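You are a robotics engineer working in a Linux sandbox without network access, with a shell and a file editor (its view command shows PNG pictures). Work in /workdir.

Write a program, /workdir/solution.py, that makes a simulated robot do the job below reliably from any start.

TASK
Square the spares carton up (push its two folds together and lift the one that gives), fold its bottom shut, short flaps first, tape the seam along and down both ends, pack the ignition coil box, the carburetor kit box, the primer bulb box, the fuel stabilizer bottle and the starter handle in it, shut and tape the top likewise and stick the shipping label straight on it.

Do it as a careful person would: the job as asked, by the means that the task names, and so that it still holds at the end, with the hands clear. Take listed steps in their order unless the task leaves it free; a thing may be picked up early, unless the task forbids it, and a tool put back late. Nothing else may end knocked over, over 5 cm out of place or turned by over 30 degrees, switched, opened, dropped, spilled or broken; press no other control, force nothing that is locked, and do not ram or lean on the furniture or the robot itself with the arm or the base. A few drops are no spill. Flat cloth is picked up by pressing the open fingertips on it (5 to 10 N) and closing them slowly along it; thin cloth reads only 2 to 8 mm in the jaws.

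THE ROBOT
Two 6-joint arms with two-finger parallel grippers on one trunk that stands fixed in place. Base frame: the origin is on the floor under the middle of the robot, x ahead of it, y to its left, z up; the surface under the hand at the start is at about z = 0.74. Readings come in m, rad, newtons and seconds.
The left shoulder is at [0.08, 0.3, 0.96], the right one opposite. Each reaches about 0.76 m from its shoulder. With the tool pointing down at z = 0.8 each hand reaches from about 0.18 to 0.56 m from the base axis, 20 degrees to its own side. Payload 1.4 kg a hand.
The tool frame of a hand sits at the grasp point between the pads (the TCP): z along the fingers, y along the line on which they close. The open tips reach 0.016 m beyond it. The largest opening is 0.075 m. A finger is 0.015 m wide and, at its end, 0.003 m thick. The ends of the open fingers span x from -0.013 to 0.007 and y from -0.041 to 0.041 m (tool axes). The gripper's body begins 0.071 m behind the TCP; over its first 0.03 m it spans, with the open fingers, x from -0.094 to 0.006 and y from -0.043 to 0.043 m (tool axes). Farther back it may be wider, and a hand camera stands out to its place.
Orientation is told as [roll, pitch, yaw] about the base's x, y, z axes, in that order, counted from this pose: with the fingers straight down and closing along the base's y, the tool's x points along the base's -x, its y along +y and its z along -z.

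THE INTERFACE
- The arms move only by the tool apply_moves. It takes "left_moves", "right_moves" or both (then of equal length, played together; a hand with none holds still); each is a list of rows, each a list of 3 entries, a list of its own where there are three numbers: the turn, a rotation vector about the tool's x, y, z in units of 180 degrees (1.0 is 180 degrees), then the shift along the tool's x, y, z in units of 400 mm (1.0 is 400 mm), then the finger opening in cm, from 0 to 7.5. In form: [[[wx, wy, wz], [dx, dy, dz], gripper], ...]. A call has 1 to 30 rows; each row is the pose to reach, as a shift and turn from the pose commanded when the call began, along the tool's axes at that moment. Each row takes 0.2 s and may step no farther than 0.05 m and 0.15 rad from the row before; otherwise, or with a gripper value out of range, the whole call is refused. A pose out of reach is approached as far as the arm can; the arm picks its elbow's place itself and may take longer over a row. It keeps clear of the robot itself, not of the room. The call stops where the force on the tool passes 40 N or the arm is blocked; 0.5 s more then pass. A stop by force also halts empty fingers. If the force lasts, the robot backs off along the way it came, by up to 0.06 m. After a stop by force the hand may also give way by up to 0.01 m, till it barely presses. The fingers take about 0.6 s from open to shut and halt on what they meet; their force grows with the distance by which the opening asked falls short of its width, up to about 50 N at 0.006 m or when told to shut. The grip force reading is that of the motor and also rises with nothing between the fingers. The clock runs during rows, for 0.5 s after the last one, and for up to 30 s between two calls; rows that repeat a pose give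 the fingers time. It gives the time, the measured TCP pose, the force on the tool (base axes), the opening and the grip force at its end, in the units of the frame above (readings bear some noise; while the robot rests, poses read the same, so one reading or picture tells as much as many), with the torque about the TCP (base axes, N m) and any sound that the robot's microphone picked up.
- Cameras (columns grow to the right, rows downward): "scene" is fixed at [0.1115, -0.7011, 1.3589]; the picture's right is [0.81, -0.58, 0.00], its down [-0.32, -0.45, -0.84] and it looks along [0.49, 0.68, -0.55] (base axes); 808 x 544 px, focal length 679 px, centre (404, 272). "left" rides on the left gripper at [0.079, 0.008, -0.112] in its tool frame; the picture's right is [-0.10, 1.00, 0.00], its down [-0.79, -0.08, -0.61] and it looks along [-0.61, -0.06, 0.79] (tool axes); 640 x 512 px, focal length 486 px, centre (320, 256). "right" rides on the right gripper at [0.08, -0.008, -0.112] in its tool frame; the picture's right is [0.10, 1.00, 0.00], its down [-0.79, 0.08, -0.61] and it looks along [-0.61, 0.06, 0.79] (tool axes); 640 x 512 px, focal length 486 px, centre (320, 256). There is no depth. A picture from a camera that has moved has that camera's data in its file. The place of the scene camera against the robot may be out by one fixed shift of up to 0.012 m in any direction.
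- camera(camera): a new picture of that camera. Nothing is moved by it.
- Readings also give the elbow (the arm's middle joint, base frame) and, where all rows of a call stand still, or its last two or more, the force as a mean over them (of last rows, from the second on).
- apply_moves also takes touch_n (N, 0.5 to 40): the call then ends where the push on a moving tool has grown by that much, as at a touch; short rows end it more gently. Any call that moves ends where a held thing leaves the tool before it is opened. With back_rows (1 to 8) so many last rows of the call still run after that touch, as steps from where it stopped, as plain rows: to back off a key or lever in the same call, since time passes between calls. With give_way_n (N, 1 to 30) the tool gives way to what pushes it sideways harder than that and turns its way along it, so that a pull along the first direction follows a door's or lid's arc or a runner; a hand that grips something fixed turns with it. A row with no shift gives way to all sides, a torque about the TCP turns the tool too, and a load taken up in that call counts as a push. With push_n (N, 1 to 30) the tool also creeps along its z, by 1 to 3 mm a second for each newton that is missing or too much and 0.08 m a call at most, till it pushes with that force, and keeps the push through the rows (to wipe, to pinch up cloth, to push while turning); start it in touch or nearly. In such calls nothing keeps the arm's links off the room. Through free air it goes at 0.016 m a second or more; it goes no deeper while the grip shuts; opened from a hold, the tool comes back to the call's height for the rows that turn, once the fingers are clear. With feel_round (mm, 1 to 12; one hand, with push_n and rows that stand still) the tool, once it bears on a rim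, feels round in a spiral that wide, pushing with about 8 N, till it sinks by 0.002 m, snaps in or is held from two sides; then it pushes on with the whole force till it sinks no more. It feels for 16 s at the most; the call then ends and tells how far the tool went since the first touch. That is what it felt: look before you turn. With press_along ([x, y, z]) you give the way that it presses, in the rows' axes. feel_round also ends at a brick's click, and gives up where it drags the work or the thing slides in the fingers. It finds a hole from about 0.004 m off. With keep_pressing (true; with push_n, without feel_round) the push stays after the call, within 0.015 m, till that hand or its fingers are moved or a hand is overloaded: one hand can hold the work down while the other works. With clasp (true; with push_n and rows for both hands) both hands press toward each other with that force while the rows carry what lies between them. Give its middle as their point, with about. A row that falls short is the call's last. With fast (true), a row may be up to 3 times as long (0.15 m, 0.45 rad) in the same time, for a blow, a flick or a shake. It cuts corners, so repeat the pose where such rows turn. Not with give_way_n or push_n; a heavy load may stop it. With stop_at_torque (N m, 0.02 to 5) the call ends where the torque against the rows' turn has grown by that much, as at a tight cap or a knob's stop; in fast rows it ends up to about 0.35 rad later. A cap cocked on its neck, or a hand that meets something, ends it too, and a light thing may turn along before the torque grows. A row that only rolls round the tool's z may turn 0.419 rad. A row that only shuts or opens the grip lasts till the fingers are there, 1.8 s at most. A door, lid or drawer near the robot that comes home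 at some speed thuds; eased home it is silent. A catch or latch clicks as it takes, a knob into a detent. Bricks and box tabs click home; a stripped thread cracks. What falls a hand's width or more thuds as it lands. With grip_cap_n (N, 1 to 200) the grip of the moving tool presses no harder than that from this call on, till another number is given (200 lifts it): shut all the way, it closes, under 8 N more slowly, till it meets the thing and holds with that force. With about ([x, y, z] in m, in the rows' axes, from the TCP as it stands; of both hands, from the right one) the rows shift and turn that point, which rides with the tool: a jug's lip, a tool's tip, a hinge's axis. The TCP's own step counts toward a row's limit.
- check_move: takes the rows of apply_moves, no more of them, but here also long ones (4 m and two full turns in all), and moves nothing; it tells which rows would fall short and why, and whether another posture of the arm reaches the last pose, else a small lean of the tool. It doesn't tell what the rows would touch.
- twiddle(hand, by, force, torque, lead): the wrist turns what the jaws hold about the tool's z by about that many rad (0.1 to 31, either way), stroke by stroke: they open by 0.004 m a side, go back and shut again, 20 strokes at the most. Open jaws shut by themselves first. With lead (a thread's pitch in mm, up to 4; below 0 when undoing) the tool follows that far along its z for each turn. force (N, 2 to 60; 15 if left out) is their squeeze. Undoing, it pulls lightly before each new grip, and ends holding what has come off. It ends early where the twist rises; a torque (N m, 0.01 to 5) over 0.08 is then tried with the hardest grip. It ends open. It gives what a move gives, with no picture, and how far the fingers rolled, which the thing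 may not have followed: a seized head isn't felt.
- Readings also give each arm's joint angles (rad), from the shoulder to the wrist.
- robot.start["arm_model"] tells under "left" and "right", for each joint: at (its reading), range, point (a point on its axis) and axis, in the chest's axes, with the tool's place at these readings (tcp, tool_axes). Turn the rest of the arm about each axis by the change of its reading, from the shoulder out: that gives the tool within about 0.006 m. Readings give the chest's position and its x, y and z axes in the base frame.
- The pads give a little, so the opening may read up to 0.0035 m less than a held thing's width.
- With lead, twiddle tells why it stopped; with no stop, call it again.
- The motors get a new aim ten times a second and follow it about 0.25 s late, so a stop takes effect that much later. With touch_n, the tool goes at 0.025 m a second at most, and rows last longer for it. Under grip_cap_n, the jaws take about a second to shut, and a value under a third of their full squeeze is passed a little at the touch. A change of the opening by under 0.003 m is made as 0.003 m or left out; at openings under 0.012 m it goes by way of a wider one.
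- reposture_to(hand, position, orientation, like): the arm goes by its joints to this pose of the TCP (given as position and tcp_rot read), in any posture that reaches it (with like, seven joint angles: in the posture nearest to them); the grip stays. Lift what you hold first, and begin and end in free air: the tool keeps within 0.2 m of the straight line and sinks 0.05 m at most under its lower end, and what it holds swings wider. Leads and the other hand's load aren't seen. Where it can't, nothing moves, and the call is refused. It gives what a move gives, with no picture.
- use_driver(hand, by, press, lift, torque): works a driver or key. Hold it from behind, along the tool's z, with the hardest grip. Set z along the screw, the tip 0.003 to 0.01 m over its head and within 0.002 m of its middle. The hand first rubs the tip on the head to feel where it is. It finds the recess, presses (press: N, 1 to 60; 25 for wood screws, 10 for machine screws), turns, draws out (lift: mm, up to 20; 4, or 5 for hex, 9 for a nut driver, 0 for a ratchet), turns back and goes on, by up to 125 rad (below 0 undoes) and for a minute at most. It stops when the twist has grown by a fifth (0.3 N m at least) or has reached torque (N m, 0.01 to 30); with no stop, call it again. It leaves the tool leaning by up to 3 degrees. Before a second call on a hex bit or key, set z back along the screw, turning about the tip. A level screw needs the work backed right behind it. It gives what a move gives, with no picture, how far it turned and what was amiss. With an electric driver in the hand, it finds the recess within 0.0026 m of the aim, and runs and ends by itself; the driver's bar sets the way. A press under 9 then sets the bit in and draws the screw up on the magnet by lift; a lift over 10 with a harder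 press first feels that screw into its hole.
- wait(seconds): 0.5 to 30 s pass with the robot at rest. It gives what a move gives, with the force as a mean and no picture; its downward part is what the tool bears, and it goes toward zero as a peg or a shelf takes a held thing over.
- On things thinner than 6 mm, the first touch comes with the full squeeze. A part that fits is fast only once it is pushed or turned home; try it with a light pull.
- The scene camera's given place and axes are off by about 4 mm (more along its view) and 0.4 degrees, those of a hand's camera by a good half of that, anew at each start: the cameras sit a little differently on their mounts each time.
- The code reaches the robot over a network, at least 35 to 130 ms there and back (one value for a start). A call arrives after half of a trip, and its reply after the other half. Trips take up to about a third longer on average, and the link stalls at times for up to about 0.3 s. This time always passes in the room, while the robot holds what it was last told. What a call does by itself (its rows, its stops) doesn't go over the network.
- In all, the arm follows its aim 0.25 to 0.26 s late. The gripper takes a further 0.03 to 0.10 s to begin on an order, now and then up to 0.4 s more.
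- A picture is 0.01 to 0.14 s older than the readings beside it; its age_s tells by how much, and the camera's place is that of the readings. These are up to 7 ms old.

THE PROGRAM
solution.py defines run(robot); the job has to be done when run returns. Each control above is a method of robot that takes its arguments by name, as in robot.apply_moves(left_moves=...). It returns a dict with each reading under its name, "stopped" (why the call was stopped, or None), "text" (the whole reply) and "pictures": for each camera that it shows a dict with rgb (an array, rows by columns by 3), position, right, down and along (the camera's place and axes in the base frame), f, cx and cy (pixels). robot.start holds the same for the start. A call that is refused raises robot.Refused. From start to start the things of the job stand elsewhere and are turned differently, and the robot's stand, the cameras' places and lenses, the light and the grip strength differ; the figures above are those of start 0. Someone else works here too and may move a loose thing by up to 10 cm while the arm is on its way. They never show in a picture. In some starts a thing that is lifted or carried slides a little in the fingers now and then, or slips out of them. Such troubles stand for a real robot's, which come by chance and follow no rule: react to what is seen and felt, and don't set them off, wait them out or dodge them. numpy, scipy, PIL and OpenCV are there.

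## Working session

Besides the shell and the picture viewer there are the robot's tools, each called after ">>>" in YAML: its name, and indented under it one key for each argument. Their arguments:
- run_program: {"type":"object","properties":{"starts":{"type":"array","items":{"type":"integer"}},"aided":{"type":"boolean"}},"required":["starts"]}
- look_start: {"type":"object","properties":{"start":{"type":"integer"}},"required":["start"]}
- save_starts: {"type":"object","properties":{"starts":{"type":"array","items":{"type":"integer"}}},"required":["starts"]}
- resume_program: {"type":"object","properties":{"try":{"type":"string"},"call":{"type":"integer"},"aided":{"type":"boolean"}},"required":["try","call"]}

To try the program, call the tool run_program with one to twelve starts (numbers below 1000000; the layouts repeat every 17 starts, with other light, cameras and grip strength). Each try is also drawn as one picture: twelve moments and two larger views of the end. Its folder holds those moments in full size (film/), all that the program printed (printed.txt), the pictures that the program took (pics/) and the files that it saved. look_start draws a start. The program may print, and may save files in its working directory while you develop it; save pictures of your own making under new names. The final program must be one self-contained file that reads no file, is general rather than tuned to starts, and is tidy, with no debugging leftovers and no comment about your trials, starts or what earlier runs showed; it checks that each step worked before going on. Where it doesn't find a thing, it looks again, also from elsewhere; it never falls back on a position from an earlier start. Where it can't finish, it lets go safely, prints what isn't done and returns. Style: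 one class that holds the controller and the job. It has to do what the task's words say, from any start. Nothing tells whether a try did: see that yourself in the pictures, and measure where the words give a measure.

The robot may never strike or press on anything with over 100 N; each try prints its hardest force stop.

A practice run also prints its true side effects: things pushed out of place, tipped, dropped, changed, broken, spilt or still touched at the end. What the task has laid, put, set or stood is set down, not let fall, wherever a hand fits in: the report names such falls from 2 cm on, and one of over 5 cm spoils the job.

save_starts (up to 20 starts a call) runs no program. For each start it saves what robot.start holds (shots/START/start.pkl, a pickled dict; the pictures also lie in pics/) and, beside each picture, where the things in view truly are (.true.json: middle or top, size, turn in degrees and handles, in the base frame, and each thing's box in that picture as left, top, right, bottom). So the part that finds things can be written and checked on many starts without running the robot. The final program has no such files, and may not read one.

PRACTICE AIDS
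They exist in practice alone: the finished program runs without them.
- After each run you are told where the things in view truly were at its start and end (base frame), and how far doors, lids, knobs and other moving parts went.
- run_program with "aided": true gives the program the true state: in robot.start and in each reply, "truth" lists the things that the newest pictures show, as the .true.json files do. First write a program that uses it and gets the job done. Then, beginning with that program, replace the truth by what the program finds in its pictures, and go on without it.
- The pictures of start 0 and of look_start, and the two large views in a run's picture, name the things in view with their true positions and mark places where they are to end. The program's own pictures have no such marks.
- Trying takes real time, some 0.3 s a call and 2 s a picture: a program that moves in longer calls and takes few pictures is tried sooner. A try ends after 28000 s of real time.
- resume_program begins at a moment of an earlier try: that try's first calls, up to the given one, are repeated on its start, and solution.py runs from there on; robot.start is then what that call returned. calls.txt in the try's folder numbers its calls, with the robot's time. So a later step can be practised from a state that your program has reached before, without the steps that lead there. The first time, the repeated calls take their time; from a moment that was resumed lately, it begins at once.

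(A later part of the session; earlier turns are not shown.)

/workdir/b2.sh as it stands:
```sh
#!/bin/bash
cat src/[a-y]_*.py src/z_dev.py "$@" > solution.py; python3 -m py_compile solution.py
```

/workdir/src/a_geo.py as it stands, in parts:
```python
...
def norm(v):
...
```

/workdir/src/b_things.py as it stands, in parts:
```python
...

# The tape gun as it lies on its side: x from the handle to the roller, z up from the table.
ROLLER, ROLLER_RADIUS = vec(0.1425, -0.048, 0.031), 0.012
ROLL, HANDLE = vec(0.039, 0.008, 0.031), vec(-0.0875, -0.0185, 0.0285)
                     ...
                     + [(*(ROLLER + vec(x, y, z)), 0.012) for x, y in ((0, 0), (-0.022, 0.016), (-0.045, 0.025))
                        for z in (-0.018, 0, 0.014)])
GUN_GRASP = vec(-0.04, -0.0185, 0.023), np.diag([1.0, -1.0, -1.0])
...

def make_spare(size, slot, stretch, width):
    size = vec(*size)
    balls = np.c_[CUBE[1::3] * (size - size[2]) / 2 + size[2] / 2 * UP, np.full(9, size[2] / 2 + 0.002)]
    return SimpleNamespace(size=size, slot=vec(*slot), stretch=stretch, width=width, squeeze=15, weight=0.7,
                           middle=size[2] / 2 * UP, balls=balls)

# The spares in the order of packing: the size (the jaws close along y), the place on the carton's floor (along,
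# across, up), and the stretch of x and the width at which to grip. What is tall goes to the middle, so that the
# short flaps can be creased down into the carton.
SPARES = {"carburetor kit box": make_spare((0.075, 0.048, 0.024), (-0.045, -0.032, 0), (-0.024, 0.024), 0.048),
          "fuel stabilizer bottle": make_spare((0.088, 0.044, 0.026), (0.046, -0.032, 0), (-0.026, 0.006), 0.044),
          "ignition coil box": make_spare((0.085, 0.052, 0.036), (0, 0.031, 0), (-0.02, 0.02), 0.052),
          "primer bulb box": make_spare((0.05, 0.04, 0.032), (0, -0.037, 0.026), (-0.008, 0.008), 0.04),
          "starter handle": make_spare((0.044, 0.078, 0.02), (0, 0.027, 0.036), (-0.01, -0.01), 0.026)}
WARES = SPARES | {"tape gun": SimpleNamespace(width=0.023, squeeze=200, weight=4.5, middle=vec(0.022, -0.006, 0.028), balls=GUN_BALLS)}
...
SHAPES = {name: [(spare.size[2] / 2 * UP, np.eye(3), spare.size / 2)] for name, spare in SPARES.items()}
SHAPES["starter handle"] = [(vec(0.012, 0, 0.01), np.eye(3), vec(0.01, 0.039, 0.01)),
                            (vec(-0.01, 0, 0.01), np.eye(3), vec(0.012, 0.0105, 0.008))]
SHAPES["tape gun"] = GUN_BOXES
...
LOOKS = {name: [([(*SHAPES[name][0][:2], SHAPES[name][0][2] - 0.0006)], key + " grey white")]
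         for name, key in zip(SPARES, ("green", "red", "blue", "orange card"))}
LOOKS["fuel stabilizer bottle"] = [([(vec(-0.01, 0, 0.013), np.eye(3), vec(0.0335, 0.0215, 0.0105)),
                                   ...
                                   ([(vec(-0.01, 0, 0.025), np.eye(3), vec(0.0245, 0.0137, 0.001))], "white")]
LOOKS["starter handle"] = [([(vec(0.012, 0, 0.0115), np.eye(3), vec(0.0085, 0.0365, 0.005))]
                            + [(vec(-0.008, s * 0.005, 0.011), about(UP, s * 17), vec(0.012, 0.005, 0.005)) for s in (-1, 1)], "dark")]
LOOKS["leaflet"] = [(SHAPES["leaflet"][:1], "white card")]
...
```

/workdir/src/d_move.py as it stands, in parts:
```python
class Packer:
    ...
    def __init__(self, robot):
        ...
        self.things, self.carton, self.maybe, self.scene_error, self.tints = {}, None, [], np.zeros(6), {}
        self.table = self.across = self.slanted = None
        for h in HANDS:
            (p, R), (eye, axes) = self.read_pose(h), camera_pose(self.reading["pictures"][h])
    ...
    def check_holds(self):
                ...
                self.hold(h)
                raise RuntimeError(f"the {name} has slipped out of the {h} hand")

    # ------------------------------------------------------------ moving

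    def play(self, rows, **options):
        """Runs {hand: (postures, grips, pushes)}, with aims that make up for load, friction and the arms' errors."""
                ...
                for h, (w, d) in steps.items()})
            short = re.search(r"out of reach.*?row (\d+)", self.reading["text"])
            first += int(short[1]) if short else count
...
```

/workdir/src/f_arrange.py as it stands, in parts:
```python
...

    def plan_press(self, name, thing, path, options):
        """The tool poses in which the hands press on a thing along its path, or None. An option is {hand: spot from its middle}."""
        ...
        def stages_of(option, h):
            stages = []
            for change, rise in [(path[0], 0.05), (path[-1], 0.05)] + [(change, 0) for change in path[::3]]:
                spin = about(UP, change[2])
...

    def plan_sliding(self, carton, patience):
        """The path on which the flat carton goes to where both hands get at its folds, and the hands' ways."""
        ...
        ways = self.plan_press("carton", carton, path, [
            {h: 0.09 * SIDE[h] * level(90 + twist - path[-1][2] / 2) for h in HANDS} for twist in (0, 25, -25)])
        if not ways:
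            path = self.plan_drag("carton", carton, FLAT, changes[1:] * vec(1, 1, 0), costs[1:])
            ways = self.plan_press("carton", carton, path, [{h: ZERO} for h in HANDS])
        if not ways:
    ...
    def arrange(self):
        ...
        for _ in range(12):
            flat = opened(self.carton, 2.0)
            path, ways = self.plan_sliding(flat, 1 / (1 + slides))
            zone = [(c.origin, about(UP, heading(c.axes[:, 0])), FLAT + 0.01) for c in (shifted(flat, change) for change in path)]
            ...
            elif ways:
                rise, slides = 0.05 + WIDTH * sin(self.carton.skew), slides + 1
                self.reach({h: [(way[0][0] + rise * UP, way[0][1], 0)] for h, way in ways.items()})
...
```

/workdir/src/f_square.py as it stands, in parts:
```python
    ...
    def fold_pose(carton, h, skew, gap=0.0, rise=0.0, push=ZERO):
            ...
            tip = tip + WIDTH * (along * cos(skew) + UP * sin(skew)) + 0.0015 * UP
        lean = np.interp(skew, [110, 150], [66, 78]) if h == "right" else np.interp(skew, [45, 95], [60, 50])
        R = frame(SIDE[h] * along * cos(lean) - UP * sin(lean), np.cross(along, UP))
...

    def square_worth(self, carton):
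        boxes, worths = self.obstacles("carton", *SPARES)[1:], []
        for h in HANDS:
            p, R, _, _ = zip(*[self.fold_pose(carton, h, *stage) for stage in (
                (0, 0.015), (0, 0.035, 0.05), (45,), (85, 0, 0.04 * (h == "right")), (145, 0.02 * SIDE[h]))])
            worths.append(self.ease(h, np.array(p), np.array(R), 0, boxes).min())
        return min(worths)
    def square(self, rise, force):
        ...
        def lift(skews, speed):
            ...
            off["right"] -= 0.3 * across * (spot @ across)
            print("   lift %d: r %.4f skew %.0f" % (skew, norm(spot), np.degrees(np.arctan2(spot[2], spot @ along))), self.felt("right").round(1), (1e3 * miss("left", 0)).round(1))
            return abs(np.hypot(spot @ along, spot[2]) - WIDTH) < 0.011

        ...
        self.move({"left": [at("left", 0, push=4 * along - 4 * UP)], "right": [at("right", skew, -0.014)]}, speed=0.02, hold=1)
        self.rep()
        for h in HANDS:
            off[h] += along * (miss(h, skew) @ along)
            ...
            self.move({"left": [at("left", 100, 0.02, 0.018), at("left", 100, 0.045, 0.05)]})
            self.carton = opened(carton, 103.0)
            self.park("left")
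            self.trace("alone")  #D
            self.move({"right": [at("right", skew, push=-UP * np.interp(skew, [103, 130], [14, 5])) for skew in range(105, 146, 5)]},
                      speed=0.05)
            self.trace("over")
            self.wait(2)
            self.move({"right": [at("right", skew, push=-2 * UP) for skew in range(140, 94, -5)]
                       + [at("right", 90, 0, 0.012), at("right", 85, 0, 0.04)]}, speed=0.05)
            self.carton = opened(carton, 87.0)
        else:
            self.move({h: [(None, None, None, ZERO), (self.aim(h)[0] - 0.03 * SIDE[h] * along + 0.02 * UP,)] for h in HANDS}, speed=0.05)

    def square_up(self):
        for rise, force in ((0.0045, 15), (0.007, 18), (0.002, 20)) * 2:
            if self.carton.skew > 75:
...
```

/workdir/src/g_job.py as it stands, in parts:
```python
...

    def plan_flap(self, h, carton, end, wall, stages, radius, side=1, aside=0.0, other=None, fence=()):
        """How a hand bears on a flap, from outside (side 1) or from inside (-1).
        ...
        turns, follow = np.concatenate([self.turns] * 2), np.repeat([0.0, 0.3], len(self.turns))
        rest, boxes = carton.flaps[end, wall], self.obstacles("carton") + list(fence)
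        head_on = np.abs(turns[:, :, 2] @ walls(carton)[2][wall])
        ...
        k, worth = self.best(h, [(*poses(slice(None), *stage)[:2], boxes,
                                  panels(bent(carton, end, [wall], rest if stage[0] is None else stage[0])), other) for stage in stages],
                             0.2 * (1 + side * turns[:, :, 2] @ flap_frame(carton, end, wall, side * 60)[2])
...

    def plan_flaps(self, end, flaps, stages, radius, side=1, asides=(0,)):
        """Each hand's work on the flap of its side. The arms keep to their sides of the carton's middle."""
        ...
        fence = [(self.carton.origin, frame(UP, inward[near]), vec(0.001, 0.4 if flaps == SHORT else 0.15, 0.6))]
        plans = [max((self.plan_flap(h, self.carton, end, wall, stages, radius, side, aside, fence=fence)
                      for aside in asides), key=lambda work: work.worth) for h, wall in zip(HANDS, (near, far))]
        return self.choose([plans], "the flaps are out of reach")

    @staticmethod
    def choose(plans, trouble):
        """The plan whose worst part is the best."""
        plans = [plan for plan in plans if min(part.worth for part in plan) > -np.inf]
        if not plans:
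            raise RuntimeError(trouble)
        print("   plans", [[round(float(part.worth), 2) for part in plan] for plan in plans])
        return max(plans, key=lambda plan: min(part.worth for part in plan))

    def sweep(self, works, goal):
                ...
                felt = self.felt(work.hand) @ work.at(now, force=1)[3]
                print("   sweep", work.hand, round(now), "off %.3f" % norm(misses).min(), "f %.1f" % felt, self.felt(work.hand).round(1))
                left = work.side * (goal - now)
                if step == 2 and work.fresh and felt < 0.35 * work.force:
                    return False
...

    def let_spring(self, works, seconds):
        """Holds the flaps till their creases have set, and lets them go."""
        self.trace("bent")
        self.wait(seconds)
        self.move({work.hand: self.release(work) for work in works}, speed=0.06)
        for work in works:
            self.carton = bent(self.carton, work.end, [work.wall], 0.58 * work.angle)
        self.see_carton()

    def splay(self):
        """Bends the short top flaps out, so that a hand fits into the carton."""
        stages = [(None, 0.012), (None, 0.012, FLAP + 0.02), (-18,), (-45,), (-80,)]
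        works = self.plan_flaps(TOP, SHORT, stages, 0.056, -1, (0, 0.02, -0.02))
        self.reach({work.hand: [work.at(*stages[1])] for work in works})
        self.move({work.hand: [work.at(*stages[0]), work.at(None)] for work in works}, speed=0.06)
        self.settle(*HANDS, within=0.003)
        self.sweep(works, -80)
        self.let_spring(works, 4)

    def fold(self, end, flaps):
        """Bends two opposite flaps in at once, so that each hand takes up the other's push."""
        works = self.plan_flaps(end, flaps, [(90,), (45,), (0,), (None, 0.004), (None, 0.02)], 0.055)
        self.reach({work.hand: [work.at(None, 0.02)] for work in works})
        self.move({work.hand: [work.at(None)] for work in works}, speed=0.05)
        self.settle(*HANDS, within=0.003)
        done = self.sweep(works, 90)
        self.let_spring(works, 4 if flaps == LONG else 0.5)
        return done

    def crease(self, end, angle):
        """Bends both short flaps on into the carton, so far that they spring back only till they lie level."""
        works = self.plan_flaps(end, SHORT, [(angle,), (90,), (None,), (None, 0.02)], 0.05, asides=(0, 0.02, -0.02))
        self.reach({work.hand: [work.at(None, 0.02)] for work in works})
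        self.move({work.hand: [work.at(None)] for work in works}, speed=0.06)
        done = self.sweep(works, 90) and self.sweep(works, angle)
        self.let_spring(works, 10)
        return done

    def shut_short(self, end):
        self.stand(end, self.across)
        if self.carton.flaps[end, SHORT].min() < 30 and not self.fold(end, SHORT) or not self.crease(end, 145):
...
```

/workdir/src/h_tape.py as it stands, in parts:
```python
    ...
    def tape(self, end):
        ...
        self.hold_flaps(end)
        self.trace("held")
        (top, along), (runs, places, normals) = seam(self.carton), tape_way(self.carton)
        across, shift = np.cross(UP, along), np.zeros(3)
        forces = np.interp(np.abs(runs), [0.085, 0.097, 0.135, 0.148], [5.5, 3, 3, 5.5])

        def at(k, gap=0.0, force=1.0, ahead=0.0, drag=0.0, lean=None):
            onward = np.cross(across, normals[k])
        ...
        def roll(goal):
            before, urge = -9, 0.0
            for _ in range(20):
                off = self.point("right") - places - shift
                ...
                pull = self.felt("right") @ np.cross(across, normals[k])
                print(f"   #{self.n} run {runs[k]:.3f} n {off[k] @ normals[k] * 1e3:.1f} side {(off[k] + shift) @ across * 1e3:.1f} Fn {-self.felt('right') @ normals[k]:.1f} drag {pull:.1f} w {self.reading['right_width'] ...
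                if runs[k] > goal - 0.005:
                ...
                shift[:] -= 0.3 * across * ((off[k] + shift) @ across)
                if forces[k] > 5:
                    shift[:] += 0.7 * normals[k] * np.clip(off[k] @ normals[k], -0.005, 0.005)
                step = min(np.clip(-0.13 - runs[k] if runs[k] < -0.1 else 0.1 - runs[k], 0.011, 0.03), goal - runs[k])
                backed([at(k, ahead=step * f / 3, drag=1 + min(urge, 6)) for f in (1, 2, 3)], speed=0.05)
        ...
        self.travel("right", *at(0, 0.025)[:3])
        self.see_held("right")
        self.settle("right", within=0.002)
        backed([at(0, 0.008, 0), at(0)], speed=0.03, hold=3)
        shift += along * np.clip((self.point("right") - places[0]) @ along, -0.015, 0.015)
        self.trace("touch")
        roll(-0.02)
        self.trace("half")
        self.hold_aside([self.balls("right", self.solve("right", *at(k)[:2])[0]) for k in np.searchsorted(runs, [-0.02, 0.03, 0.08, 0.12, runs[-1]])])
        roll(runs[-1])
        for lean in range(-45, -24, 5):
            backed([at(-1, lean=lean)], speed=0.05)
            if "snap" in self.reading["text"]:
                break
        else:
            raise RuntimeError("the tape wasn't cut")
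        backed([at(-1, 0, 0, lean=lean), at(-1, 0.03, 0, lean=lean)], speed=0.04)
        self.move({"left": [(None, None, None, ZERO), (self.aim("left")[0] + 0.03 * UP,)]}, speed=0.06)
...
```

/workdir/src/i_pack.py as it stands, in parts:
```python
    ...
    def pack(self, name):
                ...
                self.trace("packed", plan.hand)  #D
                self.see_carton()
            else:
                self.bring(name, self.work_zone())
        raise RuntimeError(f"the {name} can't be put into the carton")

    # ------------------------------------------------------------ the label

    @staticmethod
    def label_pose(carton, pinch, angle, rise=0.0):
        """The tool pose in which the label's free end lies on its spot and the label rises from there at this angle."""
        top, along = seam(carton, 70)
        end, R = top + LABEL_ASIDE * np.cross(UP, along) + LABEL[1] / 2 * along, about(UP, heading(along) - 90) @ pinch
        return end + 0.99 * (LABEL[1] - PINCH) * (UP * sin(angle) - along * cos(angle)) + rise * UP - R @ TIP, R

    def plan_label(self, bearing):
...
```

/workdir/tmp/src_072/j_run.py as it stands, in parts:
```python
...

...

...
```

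```bash
cd /workdir; python3 - <<'E'
import re,glob
for s in (0,1,2,3,4,6,8,9,10,11,13):
    L=open(f'runs/073_start{s}/log.txt').read()
    for m in re.finditer(r"MARK folding the (\w+)'s short flaps(.*?)== bent",L,re.S):
        o={'left':'','right':''}
        for w in re.finditer(r"sweep (\w+) (\S+) off (\S+) f (\S+)",m[2]): o[w[1]]+=f" {w[2]}/{1e3*float(w[3]):.0f}/{w[4]}"
        print(s,m[1][0],'L',o['left'][10:],'| R',o['right'][10:])
E
```

```text
0 b L 10/1/5.6 22/2/8.6 42/3/8.9 66/5/7.7 88/1/8.2 | R 9/3/5.5 36/2/7.4 60/2/6.6 86/3/5.7 93/1/6.0
0 t L 15/0/4.6 24/1/8.7 40/2/10.1 57/2/9.2 78/1/8.4 89/1/9.1 | R 16/2/4.8 33/2/7.1 54/3/7.5 76/4/6.6 93/4/6.1 93/4/6.1
1 b L 1/2/5.3 24/2/7.9 45/3/8.7 67/4/7.7 89/0/8.0 | R 19/2/4.9 37/3/7.0 59/1/6.4 84/1/5.8 94/2/5.2
1 t L 11/2/4.6 18/2/7.4 31/2/9.6 47/3/9.3 63/2/8.6 81/2/8.4 88/3/8.2 | R 0/1/5.5 41/1/6.6 64/1/5.8 89/1/4.3 90/1/4.3 90/1/4.2 91/0/4.1
2 b L 5/1/5.5 29/2/8.3 50/2/8.7 72/2/7.6 92/1/8.0 | R 9/3/5.6 36/1/7.9 60/1/7.0 85/2/6.1 93/3/5.8
2 t L 17/5/4.0 23/9/6.7 34/8/8.8 55/4/8.2 75/1/8.2 93/2/7.7 | R 2/1/5.3 44/1/5.2 63/1/6.4 91/3/4.7 90/3/4.7 91/3/4.7
3 b L 16/4/4.4 23/7/7.2 39/15/7.6 61/20/7.0 93/26/5.2 | R 17/2/4.8 35/3/7.0 57/9/7.4 95/20/4.4 95/18/4.3
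4 b L 1/1/4.8 20/4/7.4 37/9/9.7 61/22/9.0 110/30/2.0 | R 20/2/4.7 38/1/6.8 64/10/5.1 94/18/4.9 93/15/4.8
6 b L 18/2/4.8 28/3/7.6 46/1/9.4 63/3/8.9 78/2/9.4 88/2/8.7 | R  17/1/5.0 34/1/7.3 55/2/7.7 83/3/5.9 93/2/6.1 94/1/6.0
6 t L 6/3/5.1 23/6/8.1 36/4/9.8 54/3/8.6 74/4/7.2 92/5/7.2 | R 0/1/5.5 40/2/6.2 59/2/7.7 83/3/6.3 93/3/5.5 92/3/5.5
8 b L 10/2/4.5 17/2/7.5 36/4/8.8 57/7/8.5 73/3/9.1 87/1/9.1 | R 0/3/4.3 36/1/7.4 58/2/7.4 84/5/6.2 93/2/5.9 94/2/5.9
9 b L 4/2/4.9 22/1/8.3 41/2/9.4 65/2/7.8 85/2/8.6 88/2/9.5 | R 16/2/4.5 34/2/6.8 56/4/6.8 82/5/5.6 92/4/6.2 92/3/6.2
9 t L 2/3/4.8 17/5/8.0 32/2/10.2 46/3/10.2 61/4/9.6 78/3/8.9 84/6/9.9 83/7/9.8 | R 6/1/5.8 35/2/7.3 59/5/6.6 85/5/5.4 92/4/6.1 93/4/6.1 93/4/6.1 92/4/6.1
10 b L 2/3/4.6 21/3/7.7 37/4/9.2 53/8/9.4 67/4/9.3 80/2/9.4 89/2/8.7 | R 9/2/4.6 36/2/6.8 57/2/7.1 83/4/5.9 95/3/5.5 94/2/5.3 95/1/5.2
10 t L 15/1/5.3 29/1/8.1 47/1/9.7 67/1/8.6 88/1/8.2 | R 1/3/5.9 41/3/7.3 62/5/7.5 85/5/6.0 94/5/4.5
11 b L 4/1/5.3 27/2/7.9 50/3/7.9 74/2/7.1 91/2/7.4 | R 16/4/4.5 35/6/5.8 55/6/6.9 86/6/5.1 93/3/6.0
13 b L 4/3/5.5 30/4/7.6 52/5/8.1 68/5/9.0 87/3/8.4 | R 17/1/4.3 35/1/6.3 57/1/6.4 80/1/6.1 93/1/5.7
13 t L 8/2/4.6 32/1/6.9 54/1/6.9 76/1/6.7 94/1/6.6 | R 8/0/5.5 37/1/6.8 57/2/7.1 81/2/5.9 92/2/5.6
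```

```bash
cd /workdir; cp -r src tmp/src_073; cat sub.py; cat p16.py; python3 - <<'E'
import re
for s in (0,1,2,3,4,6,8,9,10,11,13):
    L=open(f'runs/073_start{s}/log.txt').read()
    for m in re.finditer(r"MARK (squaring|packing the starter)(.*?)MARK",L,re.S):
        print(s,m[1][0],[max([int(1e3*float(w[1])) for w in re.finditer(r"sweep \w+ \S+ off (\S+)",part)] or [0]) for part in m[2].split('== bent')[:-1]],end='; ')
E
```

```text
def sub(f,a,b,n=1):
    f='/workdir/src/'+f if '/' not in f and f[1]=='_' else f
    s=open(f).read(); assert a in s,(f,a); open(f,'w').write(s.replace(a,b,n))
# offline: whole job on the kinematic stand-in from the surveyed state, with ideal seeing
from plot import *
import p5,fake
for s in map(int,sys.argv[1:]):
    P=layout(s); P.table=pickle.load(open(f'tmp/table{s}.pkl','rb')); log=[]; p5.print=lambda *a:log.append(' '.join(map(str,a))); t=time.time()
    F=fake.Fake(vars(p5),s); P.robot=F; P.reading=F.start; P._fake=True; P.failures=0; P.maybe=[]; P.tints={}
    for h in HANDS: P.arm[h].error=np.zeros(15); P.resync(h)
    p5.FLEX=0*FLEX; p5.STIFFNESS=1e3*STIFFNESS; p5.FRICTION=1e-3*FRICTION
    def approach(h,name,grasp,grip): P.travel(h,*gripping(P.things[name],grasp),grip); F.r[h+'_width']=WARES[name].width if name in WARES else .0003
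    def see_carton():
        for h in HANDS:
            if not P.hand[h].load: P.view(h,P.carton.origin,.44)
    P.approach=approach; P.see_carton=see_carton
    P.check_carton=P.settle=P.rep=P.see=P.see_held=P.trace=P.snap=P.photo=P.save=lambda *a,**k:0
    P.felt=lambda h:P.hand[h].push
    sq=P.square
    def square(*a):
        c=P.carton; sq(*a); P.carton=opened(c,87.)
    P.square=square
    w=F.wait; F.wait=lambda seconds:dict(w(seconds),text='snap')
    P.choose_places(); P.work(P.steps()[1:])
    open(f'tmp/fake{s}.txt','w').write('\n'.join(log))
    print(s,'t',P.reading['t'],'cpu %.0f'%(time.time()-t),*[l for l in log if l.startswith(('Trouble','Not','    at'))][:5])
0 s [4, 3]; 0 p [3, 4]; 1 s [3, 4]; 1 p [10, 5]; 2 s [5, 4]; 2 p [5, 4]; 3 s [4, 4]; 4 s [3, 3]; 6 s [3, 5]; 6 p [6, 4]; 8 s [5, 5]; 9 s [3, 3]; 9 p [3, 10]; 10 s [3, 3]; 10 p [6, 3]; 11 s [4, 4]; 13 s [4, 2]; 13 p [2, 2]; 
```

```bash
cd /workdir; cat > ed.py <<'E'
from sub import sub
# --- handle, layout, roller
sub('b_things.py','''          "primer bulb box": make_spare((0.05, 0.04, 0.032), (0, -0.037, 0.026), (-0.008, 0.008), 0.04),
          "starter handle": make_spare((0.044, 0.078, 0.02), (0, 0.027, 0.036), (-0.01, -0.01), 0.026)}''',
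'''          "starter handle": make_spare((0.078, 0.044, 0.02), (0, -0.034, 0.026), (0, 0), 25),
          "primer bulb box": make_spare((0.05, 0.04, 0.032), (0, 0.031, 0.036), (-0.008, 0.008))}''')
sub('b_things.py','(-0.024, 0.024), 0.048)','(-0.024, 0.024))'); sub('b_things.py','(-0.026, 0.006), 0.044)','(-0.026, 0.006))'); sub('b_things.py','(-0.02, 0.02), 0.052)','(-0.02, 0.02))')
sub('b_things.py','def make_spare(size, slot, stretch, width):','def make_spare(size, slot, stretch, squeeze=15):')
sub('b_things.py','width=width, squeeze=15,','width=size[1], squeeze=squeeze,')
sub('b_things.py','and the stretch of x and the width at which to grip.','the stretch of x on which to grip, and how hard.')
sub('b_things.py','''[(vec(0.012, 0, 0.01), np.eye(3), vec(0.01, 0.039, 0.01)),
                            (vec(-0.01, 0, 0.01), np.eye(3), vec(0.012, 0.0105, 0.008))]''','''[(vec(0, 0.012, 0.01), np.eye(3), vec(0.039, 0.01, 0.01)),
                            (vec(0, -0.01, 0.01), np.eye(3), vec(0.0105, 0.012, 0.008))]''')
sub('b_things.py','''[([(vec(0.012, 0, 0.0115), np.eye(3), vec(0.0085, 0.0365, 0.005))]
                            + [(vec(-0.008, s * 0.005, 0.011), about(UP, s * 17), vec(0.012, 0.005, 0.005)) for s in (-1, 1)], "dark")]''',
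'''[([(vec(0, 0.012, 0.0115), np.eye(3), vec(0.0365, 0.0085, 0.005))]
                            + [(vec(s * 0.005, -0.008, 0.011), about(UP, -s * 17), vec(0.005, 0.012, 0.005)) for s in (-1, 1)], "dark")]''')
sub('b_things.py','zip(SPARES, ("green", "red", "blue", "orange card"))','zip(SPARES, ("green", "red", "blue", "dark", "orange card"))')
sub('b_things.py','''# The tape gun as it lies on its side: x from the handle to the roller, z up from the table.
ROLLER, ROLLER_RADIUS = vec(0.1425, -0.048, 0.031), 0.012''','''# The tape gun as it lies on its side: x from the handle to the roller, z up from the table. The roller's middle is
# given as it sags when the gun is held by its handle.
ROLLER, ROLLER_RADIUS = vec(0.1425, -0.048, 0.024), 0.012''')
sub('b_things.py','for z in (-0.018, 0, 0.014)])','for z in (-0.011, 0.007, 0.021)])')
sub('z_dev.py',' + 90 * ("handle" in n)','')
# --- sounds, label in check_holds
sub('d_move.py','self.table = self.across = self.slanted = None','self.table = self.across = self.slanted = None\n        self.heard, self.bad_runs, self.empty_grip = "", 0, 0.0')
sub('d_move.py','''            short = re.search(''','''            self.heard += self.reading["text"]
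            short = re.search(''')
sub('d_move.py','''                raise RuntimeError(f"the {name} has slipped out of the {h} hand")
''','''                raise RuntimeError(f"the {name} has slipped out of the {h} hand")
            if hand.load == "label" and self.reading[h + "_grasp_force"] < 1.12 * self.empty_grip:
                self.hold(h)
                raise RuntimeError("the label isn't between the fingers")
''')
sub('i_pack.py','''        self.approach("right", "label feeder", (place - 0.035 * Y, axes), 3.0)''','''        self.nudge("right", grip=0, hold=6, grip_cap_n=200)
        self.empty_grip = self.reading["right_grasp_force"]
        self.approach("right", "label feeder", (place - 0.035 * Y, axes), 3.0)''')
sub('i_pack.py','''        print("   label grip", self.reading["right_width"], self.reading["right_grasp_force"])  #D
        self.nudge("right", feeder.axes @ PEEL, speed=0.05)
        print("   label grip", self.reading["right_width"], self.reading["right_grasp_force"])  #D
        self.trace("label", "right")  #D
        if self.reading["right_width"] < 0.0001:
            raise RuntimeError("the label wasn't caught")
        self.hold("right", "label", (place, axes))
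''','''        print("   label grip", self.reading["right_width"], self.reading["right_grasp_force"], self.empty_grip)  #D
        self.hold("right", "label", (place, axes))
        self.nudge("right", feeder.axes @ PEEL, speed=0.05)
''')
sub('i_pack.py','''        self.lay_label()
''','''        self.lay_label()

    def check_label(self):
        """Looks whether the label lies straight on the top."""
        self.see_carton()
        top, along = seam(self.carton, 70)
        guess = make_thing(top + LABEL_ASIDE * np.cross(UP, along), about(UP, heading(along) - 90))
        pictures = [picture for h in HANDS for picture in self.view(h, top, 0.3, steep=(54, 66, 78))]
        change, share, seen = fit(lambda trial: [(moved([(ZERO, *LABEL_BOX[1:])], **vars(shifted(guess, trial))), "white")],
                                  ZERO, POSE_SPREAD, pictures, FAR, FURNITURE)
        print("   label seen", change, round(share, 2), seen, self.T.get("shipping label", {}).get("yaw"))  #D
        if share < 0.5 or abs(change[2]) > 8:
            raise RuntimeError("the label doesn't lie straight on the carton")
''')
sub('j_run.py','("labelling the carton", self.label)]','("labelling the carton", self.label), ("checking the label", self.check_label)]')
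sub('j_run.py','for self.failures in range(5):','for self.failures in range(7):')
# --- tape
sub('h_tape.py','''        self.trace("held")
''','''        self.trace("held")  #D
''')
sub('h_tape.py','''        across, shift = np.cross(UP, along), np.zeros(3)
        forces = np.interp(np.abs(runs), [0.085, 0.097, 0.135, 0.148], [5.5, 3, 3, 5.5])
''','''        across, shift = np.cross(UP, along), np.zeros(3)
        places = places + (0, 0, 0.007, -0.007)[self.bad_runs % 4] * across
        forces = np.interp(np.abs(runs), [0.07, 0.085, 0.143, 0.155], [5, 3, 3, 5])
''')
sub('h_tape.py','for _ in range(20):','for _ in range(30):')
sub('h_tape.py',"""w {self.reading['right_width']}")""","""w {self.reading['right_width']}")  #D""")
sub('h_tape.py','if forces[k] > 5:','if forces[k] > 4.5:')
sub('h_tape.py','step = min(np.clip(-0.13 - runs[k] if runs[k] < -0.1 else 0.1 - runs[k], 0.011, 0.03), goal - runs[k])','step = min(np.clip(0.085 - abs(runs[k]), 0.011, 0.03), goal - runs[k])')
sub('h_tape.py','''        self.see_held("right")
        self.settle("right", within=0.002)
        backed([at(0, 0.008, 0), at(0)], speed=0.03, hold=3)
        shift += along * np.clip((self.point("right") - places[0]) @ along, -0.015, 0.015)
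        self.trace("touch")
        roll(-0.02)
        self.trace("half")
''','''        self.see_held("right")  #D
        self.settle("right", within=0.002)
        self.heard, self.bad_runs = "", self.bad_runs + 1
        backed([at(0, 0.008, 0), at(0, force=1.1)], speed=0.03, hold=3)
        shift += along * np.clip((self.point("right") - places[0]) @ along, -0.015, 0.015)
        self.trace("touch")  #D
        if "rip" not in self.sounds():
            raise RuntimeError("the tape didn't stick")
        roll(-0.02)
        self.trace("half")  #D
''')
sub('h_tape.py','''        for lean in range(-45, -24, 5):
            backed([at(-1, lean=lean)], speed=0.05)
            if "snap" in self.reading["text"]:
                break
        else:
            raise RuntimeError("the tape wasn't cut")
''','''        broken = "snap" in self.sounds()
        for lean in range(-45, -19, 5):
            backed([at(-1, lean=lean)], speed=0.05)
            cut = "snap" in self.sounds()
            if cut:
                break
''')
sub('h_tape.py','''        self.see_carton()
        if self.carton.flaps[end, LONG].min() < 78:
            raise RuntimeError("the tape doesn't hold the flaps down")
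        self.carton = altered(bent(self.carton, end, range(4), 90), taped=(*self.carton.taped, end))
''','''        self.carton = altered(self.carton, taped={*self.carton.taped, end})
        self.see_carton()
        if broken or not cut or end not in self.carton.taped:
            raise RuntimeError("the tape has a gap, or doesn't hold the flaps down")
        self.bad_runs = 0

    def sounds(self):
        """What has been heard since this was last asked."""
        text, self.heard = self.heard, ""
        return " ".join(re.findall("heard: (.*)", text))
''')
sub('d_move.py','self.heard += self.reading["text"]','self.heard += " ".join(re.findall("heard: .*", self.reading["text"]))')
sub('h_tape.py','''        text, self.heard = self.heard, ""
        return " ".join(re.findall("heard: (.*)", text))''','''        heard, self.heard = self.heard, ""
        return heard''')
# --- flaps
sub('g_job.py','''        plans = [max((self.plan_flap(h, self.carton, end, wall, stages, radius, side, aside, fence=fence)
                      for aside in asides), key=lambda work: work.worth) for h, wall in zip(HANDS, (near, far))]
        return self.choose([plans], "the flaps are out of reach")

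    @staticmethod
    def choose(plans, trouble):
        """The plan whose worst part is the best."""
        plans = [plan for plan in plans if min(part.worth for part in plan) > -np.inf]
        if not plans:
            raise RuntimeError(trouble)
        print("   plans", [[round(float(part.worth), 2) for part in plan] for plan in plans])
        return max(plans, key=lambda plan: min(part.worth for part in plan))
''','''        works = [max((self.plan_flap(h, self.carton, end, wall, stages, radius, side, aside, fence) for aside in asides),
                     key=lambda work: work.worth) for h, wall, radius in zip(HANDS, (near, far), radii)]
        print("   plans", [round(float(work.worth), 2) for work in works])  #D
        if min(work.worth for work in works) == -np.inf:
            raise RuntimeError("the flaps are out of reach")
        return works
''')
sub('g_job.py','def plan_flaps(self, end, flaps, stages, radius, side=1, asides=(0,)):','def plan_flaps(self, end, flaps, stages, radii, side=1, asides=(0,)):')
sub('g_job.py','side=1, aside=0.0, other=None, fence=()):','side, aside, fence):')
sub('g_job.py','stage[0])), other) for stage','stage[0]))) for stage')
sub('g_job.py','self.obstacles("carton") + list(fence)','self.obstacles("carton") + fence')
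sub('g_job.py','''self.felt(work.hand).round(1))
''','''self.felt(work.hand).round(1))  #D
''')
sub('g_job.py','if step == 2 and work.fresh and felt < 0.35 * work.force:','if work.fresh and (step == 2 and felt < 0.35 * work.force or norm(misses).min() > 0.0135):')
s=open('src/g_job.py').read(); i=s.index('    @staticmethod\n    def release')
s=s[:i]+'''    def let_spring(self, works, seconds):
        """Holds the flaps till their creases have set, lets them spring back and looks which of them have been bent."""
        self.trace("bent")  #D
        self.wait(seconds)
        self.move({work.hand: [work.at(work.angle * f) for f in np.linspace(0.95, 0.5, 5)] + [work.at(0.45 * work.angle, 0.015)]
                   for work in works}, speed=0.06)
        states = [self.carton]
        for work in works:
            states = [bent(state, work.end, [work.wall], 0.58 * work.angle) for state in states] + states
        self.carton, *self.maybe = states
        self.see_carton()

    def splay(self, end, flaps, angle):
        """Bends two opposite flaps out."""
        stages = [(None, 0.012), (None, 0.012, FLAP + 0.02), (-18,), (angle / 2,), (angle,)]
        works = self.plan_flaps(end, flaps, stages, (0.056, 0.056), -1, (0, 0.02, -0.02))
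        self.reach({work.hand: [work.at(*stages[1])] for work in works})
        self.move({work.hand: [work.at(*stages[0]), work.at(None)] for work in works}, speed=0.06)
        self.settle(*HANDS, within=0.003)
        self.sweep(works, angle)
        self.let_spring(works, 4)

    def fold(self, end, flaps):
        """Bends two opposite flaps in at once, so that each hand takes up the other's push; tells whether both came.

        Where one has been bent already, its hand pins the carton down by it while the other is bent."""
        radii = (0.06, 0.051) if flaps == LONG else (0.055, 0.055)
        works = self.plan_flaps(end, flaps, [(90,), (45,), (0,), (None, 0.004), (None, 0.02)], radii)
        self.reach({work.hand: [work.at(None, 0.02)] for work in works})
        self.move({work.hand: [work.at(None)] for work in works}, speed=0.05)
        self.settle(*HANDS, within=0.003)
        behind, ahead = sorted(works, key=lambda work: work.angle)
        if ahead.angle > max(behind.angle, 0) + 25:
            self.sweep([ahead], 90)
            self.nudge(ahead.hand, push=5 * walls(self.carton)[2][ahead.wall] - 15 * UP)
            done = self.sweep([behind], 90)
        else:
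            done = self.sweep(works, 90)
        self.let_spring(works, 4 if flaps == LONG and done else 0.5)
        return done and self.carton.flaps[end, flaps].min() > 25

    def crease(self, end):
        """Bends both short flaps on into the carton, so far that they spring back only till they lie level."""
        angle = 152 if end == BOTTOM else 145
        works = self.plan_flaps(end, SHORT, [(angle,), (90,), (None,), (None, 0.02)], (0.05, 0.05), asides=(0, 0.02, -0.02))
        self.reach({work.hand: [work.at(None, 0.02)] for work in works})
        self.move({work.hand: [work.at(None)] for work in works}, speed=0.06)
        done = self.sweep(works, 90) and self.sweep(works, angle)
        self.let_spring(works, 10)
        return done

    def shut_short(self, end):
        """Folds the short flaps in; where they stay up, the long ones are bent out of their way."""
        self.stand(end, self.across)
        if self.carton.flaps[end, SHORT].min() < 30 and not self.fold(end, SHORT):
            if self.carton.flaps[end, SHORT].max() < 25:
                self.stand(end, self.slanted)
                self.splay(end, LONG, -35)
            raise RuntimeError("the short flaps didn't go down")
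        if not self.crease(end):
            raise RuntimeError("the short flaps didn't go down far enough")

    def shut_long(self, end):
        self.stand(end, self.slanted)
        if not self.fold(end, LONG):
            if self.failures and self.carton.flaps[end, LONG].max() < 15:
                self.shut_short(end)
            raise RuntimeError("the long flaps didn't go down")
'''
open('src/g_job.py','w').write(s)
sub('j_run.py','self.splay()','self.splay(TOP, SHORT, -80)')
# --- squaring
sub('f_square.py','''    def square_worth(self, carton):''','''    @staticmethod
    def top_pose(carton, skew, gap=0.0, force=0.0):
        """The pose in which the left hand's shut tips press on the upper wall of the lying carton."""
        along = level(heading(carton.axes[:, 0]))
        R = frame(along * cos(70) - UP * sin(70), np.cross(along, UP))
        return touching(walls(opened(carton, skew))[0][2] + (CARD / 2 + gap) * UP, UP, R), R, 0, -force * UP

    def square_worth(self, carton):''')
sub('f_square.py','''            p, R, _, _ = zip(*[self.fold_pose(carton, h, *stage) for stage in (
                (0, 0.015), (0, 0.035, 0.05), (45,), (85, 0, 0.04 * (h == "right")), (145, 0.02 * SIDE[h]))])
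''','''            poses = [self.fold_pose(carton, h, *stage) for stage in ((0, 0.015), (0, 0.035, 0.05), (45,), (103,), (103, 0.03, 0.03))]
            p, R, _, _ = zip(*poses + [self.top_pose(carton, *stage) for stage in ((90, 0.03), (145,))] * (h == "left"))
''')
sub('f_square.py','lean = np.interp(skew, [110, 150], [66, 78]) if h','lean = 66 if h')
sub('f_square.py','''(1e3 * miss("left", 0)).round(1))
''','''(1e3 * miss("left", 0)).round(1))  #D
''')
sub('f_square.py','''        self.rep()
''','''        self.rep()  #D
''')
sub('f_square.py','''            self.carton = opened(carton, 103.0)
            self.park("left")
            self.trace("alone")  #D
            self.move({"right": [at("right", skew, push=-UP * np.interp(skew, [103, 130], [14, 5])) for skew in range(105, 146, 5)]},
                      speed=0.05)
            self.trace("over")
            self.wait(2)
            self.move({"right": [at("right", skew, push=-2 * UP) for skew in range(140, 94, -5)]
                       + [at("right", 90, 0, 0.012), at("right", 85, 0, 0.04)]}, speed=0.05)
            self.carton = opened(carton, 87.0)
        else:
            self.move({h: [(None, None, None, ZERO), (self.aim(h)[0] - 0.03 * SIDE[h] * along + 0.02 * UP,)] for h in HANDS}, speed=0.05)
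''','''            self.carton = opened(shifted(carton, off["right"] * vec(1, 1, 0)), 103.0)
            self.bend_over()
        else:
            self.move({h: [(None, None, None, ZERO), (self.aim(h)[0] - 0.03 * SIDE[h] * along + 0.02 * UP,)] for h in HANDS}, speed=0.05)

    def bend_over(self):
        """The left hand takes the leaning walls over from the right one, and presses them on till they stay square."""
        carton = self.carton
        self.travel("left", *self.top_pose(carton, 103, 0.025)[:3])
        self.move({"left": [self.top_pose(carton, 103), self.top_pose(carton, 105, 0, 10)]}, speed=0.05)
        self.trace("alone")  #D
        forces = np.interp(range(110, 146, 5), [110, 130], [13, 6])
        self.move({"left": [self.top_pose(carton, skew, 0, force) for skew, force in zip(range(110, 146, 5), forces)],
                   "right": [(*self.pose("right"), 0, ZERO), self.fold_pose(carton, "right", 103, 0.015, 0.02)]}, speed=0.05)
        self.trace("over")  #D
        self.wait(2)
        self.move({"left": [self.top_pose(carton, skew, 0, 2) for skew in range(140, 94, -5)] + [self.top_pose(carton, 90, 0.03)]}, speed=0.05)
        self.carton = opened(carton, 87.0)
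''')
sub('f_square.py','((0.0045, 15), (0.007, 18), (0.002, 20)) * 2','((0.0065, 18), (0.0045, 19), (0.0075, 20), (0.002, 20)) * 2')
sub('f_arrange.py','def plan_press(self, name, thing, path, options):','def plan_press(self, name, thing, path, options, above=0.05):')
sub('f_arrange.py','[(path[0], 0.05), (path[-1], 0.05)]','[(path[0], above), (path[-1], above)]')
sub('f_arrange.py','def plan_sliding(self, carton, patience):','def plan_sliding(self, carton, patience, above):')
sub('f_arrange.py','for twist in (0, 25, -25)])','for twist in (0, 25, -25)], above)')
sub('f_arrange.py','''            ways = self.plan_press("carton", carton, path, [{h: ZERO} for h in HANDS])''','''            ways = self.plan_press("carton", carton, path, [{h: ZERO} for h in HANDS], above)''')
sub('f_arrange.py','''            flat = opened(self.carton, 2.0)
            path, ways = self.plan_sliding(flat, 1 / (1 + slides))''','''            flat, rise = opened(self.carton, 2.0), 0.04 + WIDTH * sin(self.carton.skew)
            path, ways = self.plan_sliding(flat, 1 / (1 + slides), rise)''')
sub('f_arrange.py','rise, slides = 0.05 + WIDTH * sin(self.carton.skew), slides + 1','slides += 1')
E
python3 ed.py && grep -n "def see" -A14 src/e_look.py | head -5; cat fake.py | head -50; python3 - <<'E'
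from p5 import *
from plot import plot
ims=[]
for run,n in (('073_start7',209),('073_start11',204),('073_start3',191)):
    P,_=setup(run,n,hi=-1); print(P.show(P.carton),[ (h,P.aim(h)[0].round(2)) for h in HANDS])
E
grep -B6 "no free way" runs/073_start7/log.txt | head -14 | cut -c1-150
```

```text
86:    def seek(self, name, thing, pictures, reach):
87-        """The likeliest poses of a thing within reach of where it was."""
88-        face = thing.axes @ SHAPES[name][0][1] if name == "leaflet" else np.eye(3)
89-        bearings = np.arange(-60, 61, 10) if name == "carton" and reach < 0.5 else np.arange(0, 360, 10)
90-        changes = search(parts_of(name, thing), thing.origin, face, pictures, self.obstacles(name, "unknown")[1:], reach, bearings, self.random)
"""kinematic stand-in for the robot, to check plans offline"""
import pickle,sys,numpy as np
class Fake:
    class Refused(Exception): pass
    def __init__(s,G,start=3,q=None,truth=None):
        s.G=G; s.start=pickle.load(open(f'/workdir/shots/{start}/start.pkl','rb')); s.r=dict(s.start); s.truth=truth
        s.arm={h:G['make_arm'](s.start['arm_model'][h],np.array(s.start['chest position']),np.array(s.start['chest axes'])) for h in G['HANDS']}
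        s.cmd={h:(np.array(s.r[h+'_position']),G['Rotation'].from_euler('xyz',s.r[h+'_tcp_rot']).as_matrix()@G['DOWN']) for h in s.arm}
        for h,c in (q or {}).items(): s.put(h,*c)
        s.start=dict(s.r,truth=truth); s.rows=0
    def put(s,h,p,R):
        G=s.G; s.cmd[h]=(p,R); q,m=G['inverse'](s.arm[h],p,R)
        s.r[h+'_position']=p; s.r[h+'_tcp_rot']=G['Rotation'].from_matrix(R@G['DOWN']).as_euler('xyz'); s.r[h+'_joint angles']=np.insert(q[0],2,0)
    def apply_moves(s,**kw):
        G=s.G
        for h in s.arm:
            if h+'_moves' in kw:
                rows=kw[h+'_moves']; assert len(rows)<=30; p0,R0=s.cmd[h]; n=len(rows)
                for w,d,g in rows:
                    p,R=p0+R0@np.array(d)*.4,R0@G['turn'](np.array(w)*np.pi)
                    assert np.linalg.norm(p-s.cmd[h][0])<.05 and np.linalg.norm(G['rotvec_of'](R.T@s.cmd[h][1]))<.15
                    s.put(h,p,R)
        return s.wait(.2*n+.5)
    def wait(s,seconds): s.r['t']=round(s.r['t']+seconds,1); return dict(s.r,stopped=None,text='',truth=s.truth)
    def camera(s,camera): return dict(pictures={camera:s.start['pictures'][camera]},truth=s.truth)
at [0.345 0.216 0.804] x -82.9 z [0.99 0.12 0.  ] skew 54 bot [0 0 0 0] top [0 0 0 0] [('left', array([0.27, 0.31, 1.09])), ('right', array([0.2 , 0.06, 1.02]))]
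at [0.364 0.178 0.805] x -81.5 z [0.99 0.15 0.  ] skew 55 bot [0 0 0 0] top [0 0 0 0] [('left', array([0.27, 0.32, 1.06])), ('right', array([ 0.3 , -0.03,  1.02]))]
at [0.32  0.193 0.81 ] x -87.4 z [1.   0.04 0.  ] skew 62 bot [0 0 0 0] top [0 0 0 0] [('left', array([0.28, 0.23, 0.95])), ('right', array([ 0.27, -0.06,  1.07]))]
    at approach:1263 < take:1281 < transfer:1345 < bring:1470 < arrange:1505 #201
== trouble #202 at [0.351 0.213 0.804] x -83.1 z [0.99 0.12 0.  ] skew 53 bot [0 ? 0 0] top [0 ? 0 0]
   find carton #209 -5 6 -0 mm 0.4 deg sk 53/53 0.79 283
   drag plan carton [ 0.0053 -0.0796 -1.1739] [ 0.0106 -0.1592 -2.3478] 6.07
   press carton {'right': array([ 0. ,  0.2, -1. ]), 'left': array([ 0.1, -0. , -1. ])} 1.28
   astray []
Trouble: the right hand found no free way
    at travel:984 < reach:994 < arrange:1508 < square_up:1602 < attempt:2037 #209
== trouble #210 at [0.351 0.213 0.804] x -83.1 z [0.99 0.12 0.  ] skew 53 bot [? 0 0 0] top [? ? 0 0]
   find carton #217 -6 5 0 mm 0.5 deg sk 54/53 0.77 280
   drag plan carton [ 0.0054 -0.079  -1.2253] [ 0.0109 -0.158  -2.4505] 6.07
   press carton {'right': array([ 0.1, -0. , -1. ]), 'left': array([-0.1, -0.1, -1. ])} 1.27
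   astray []
Trouble: the right hand found no free way
```

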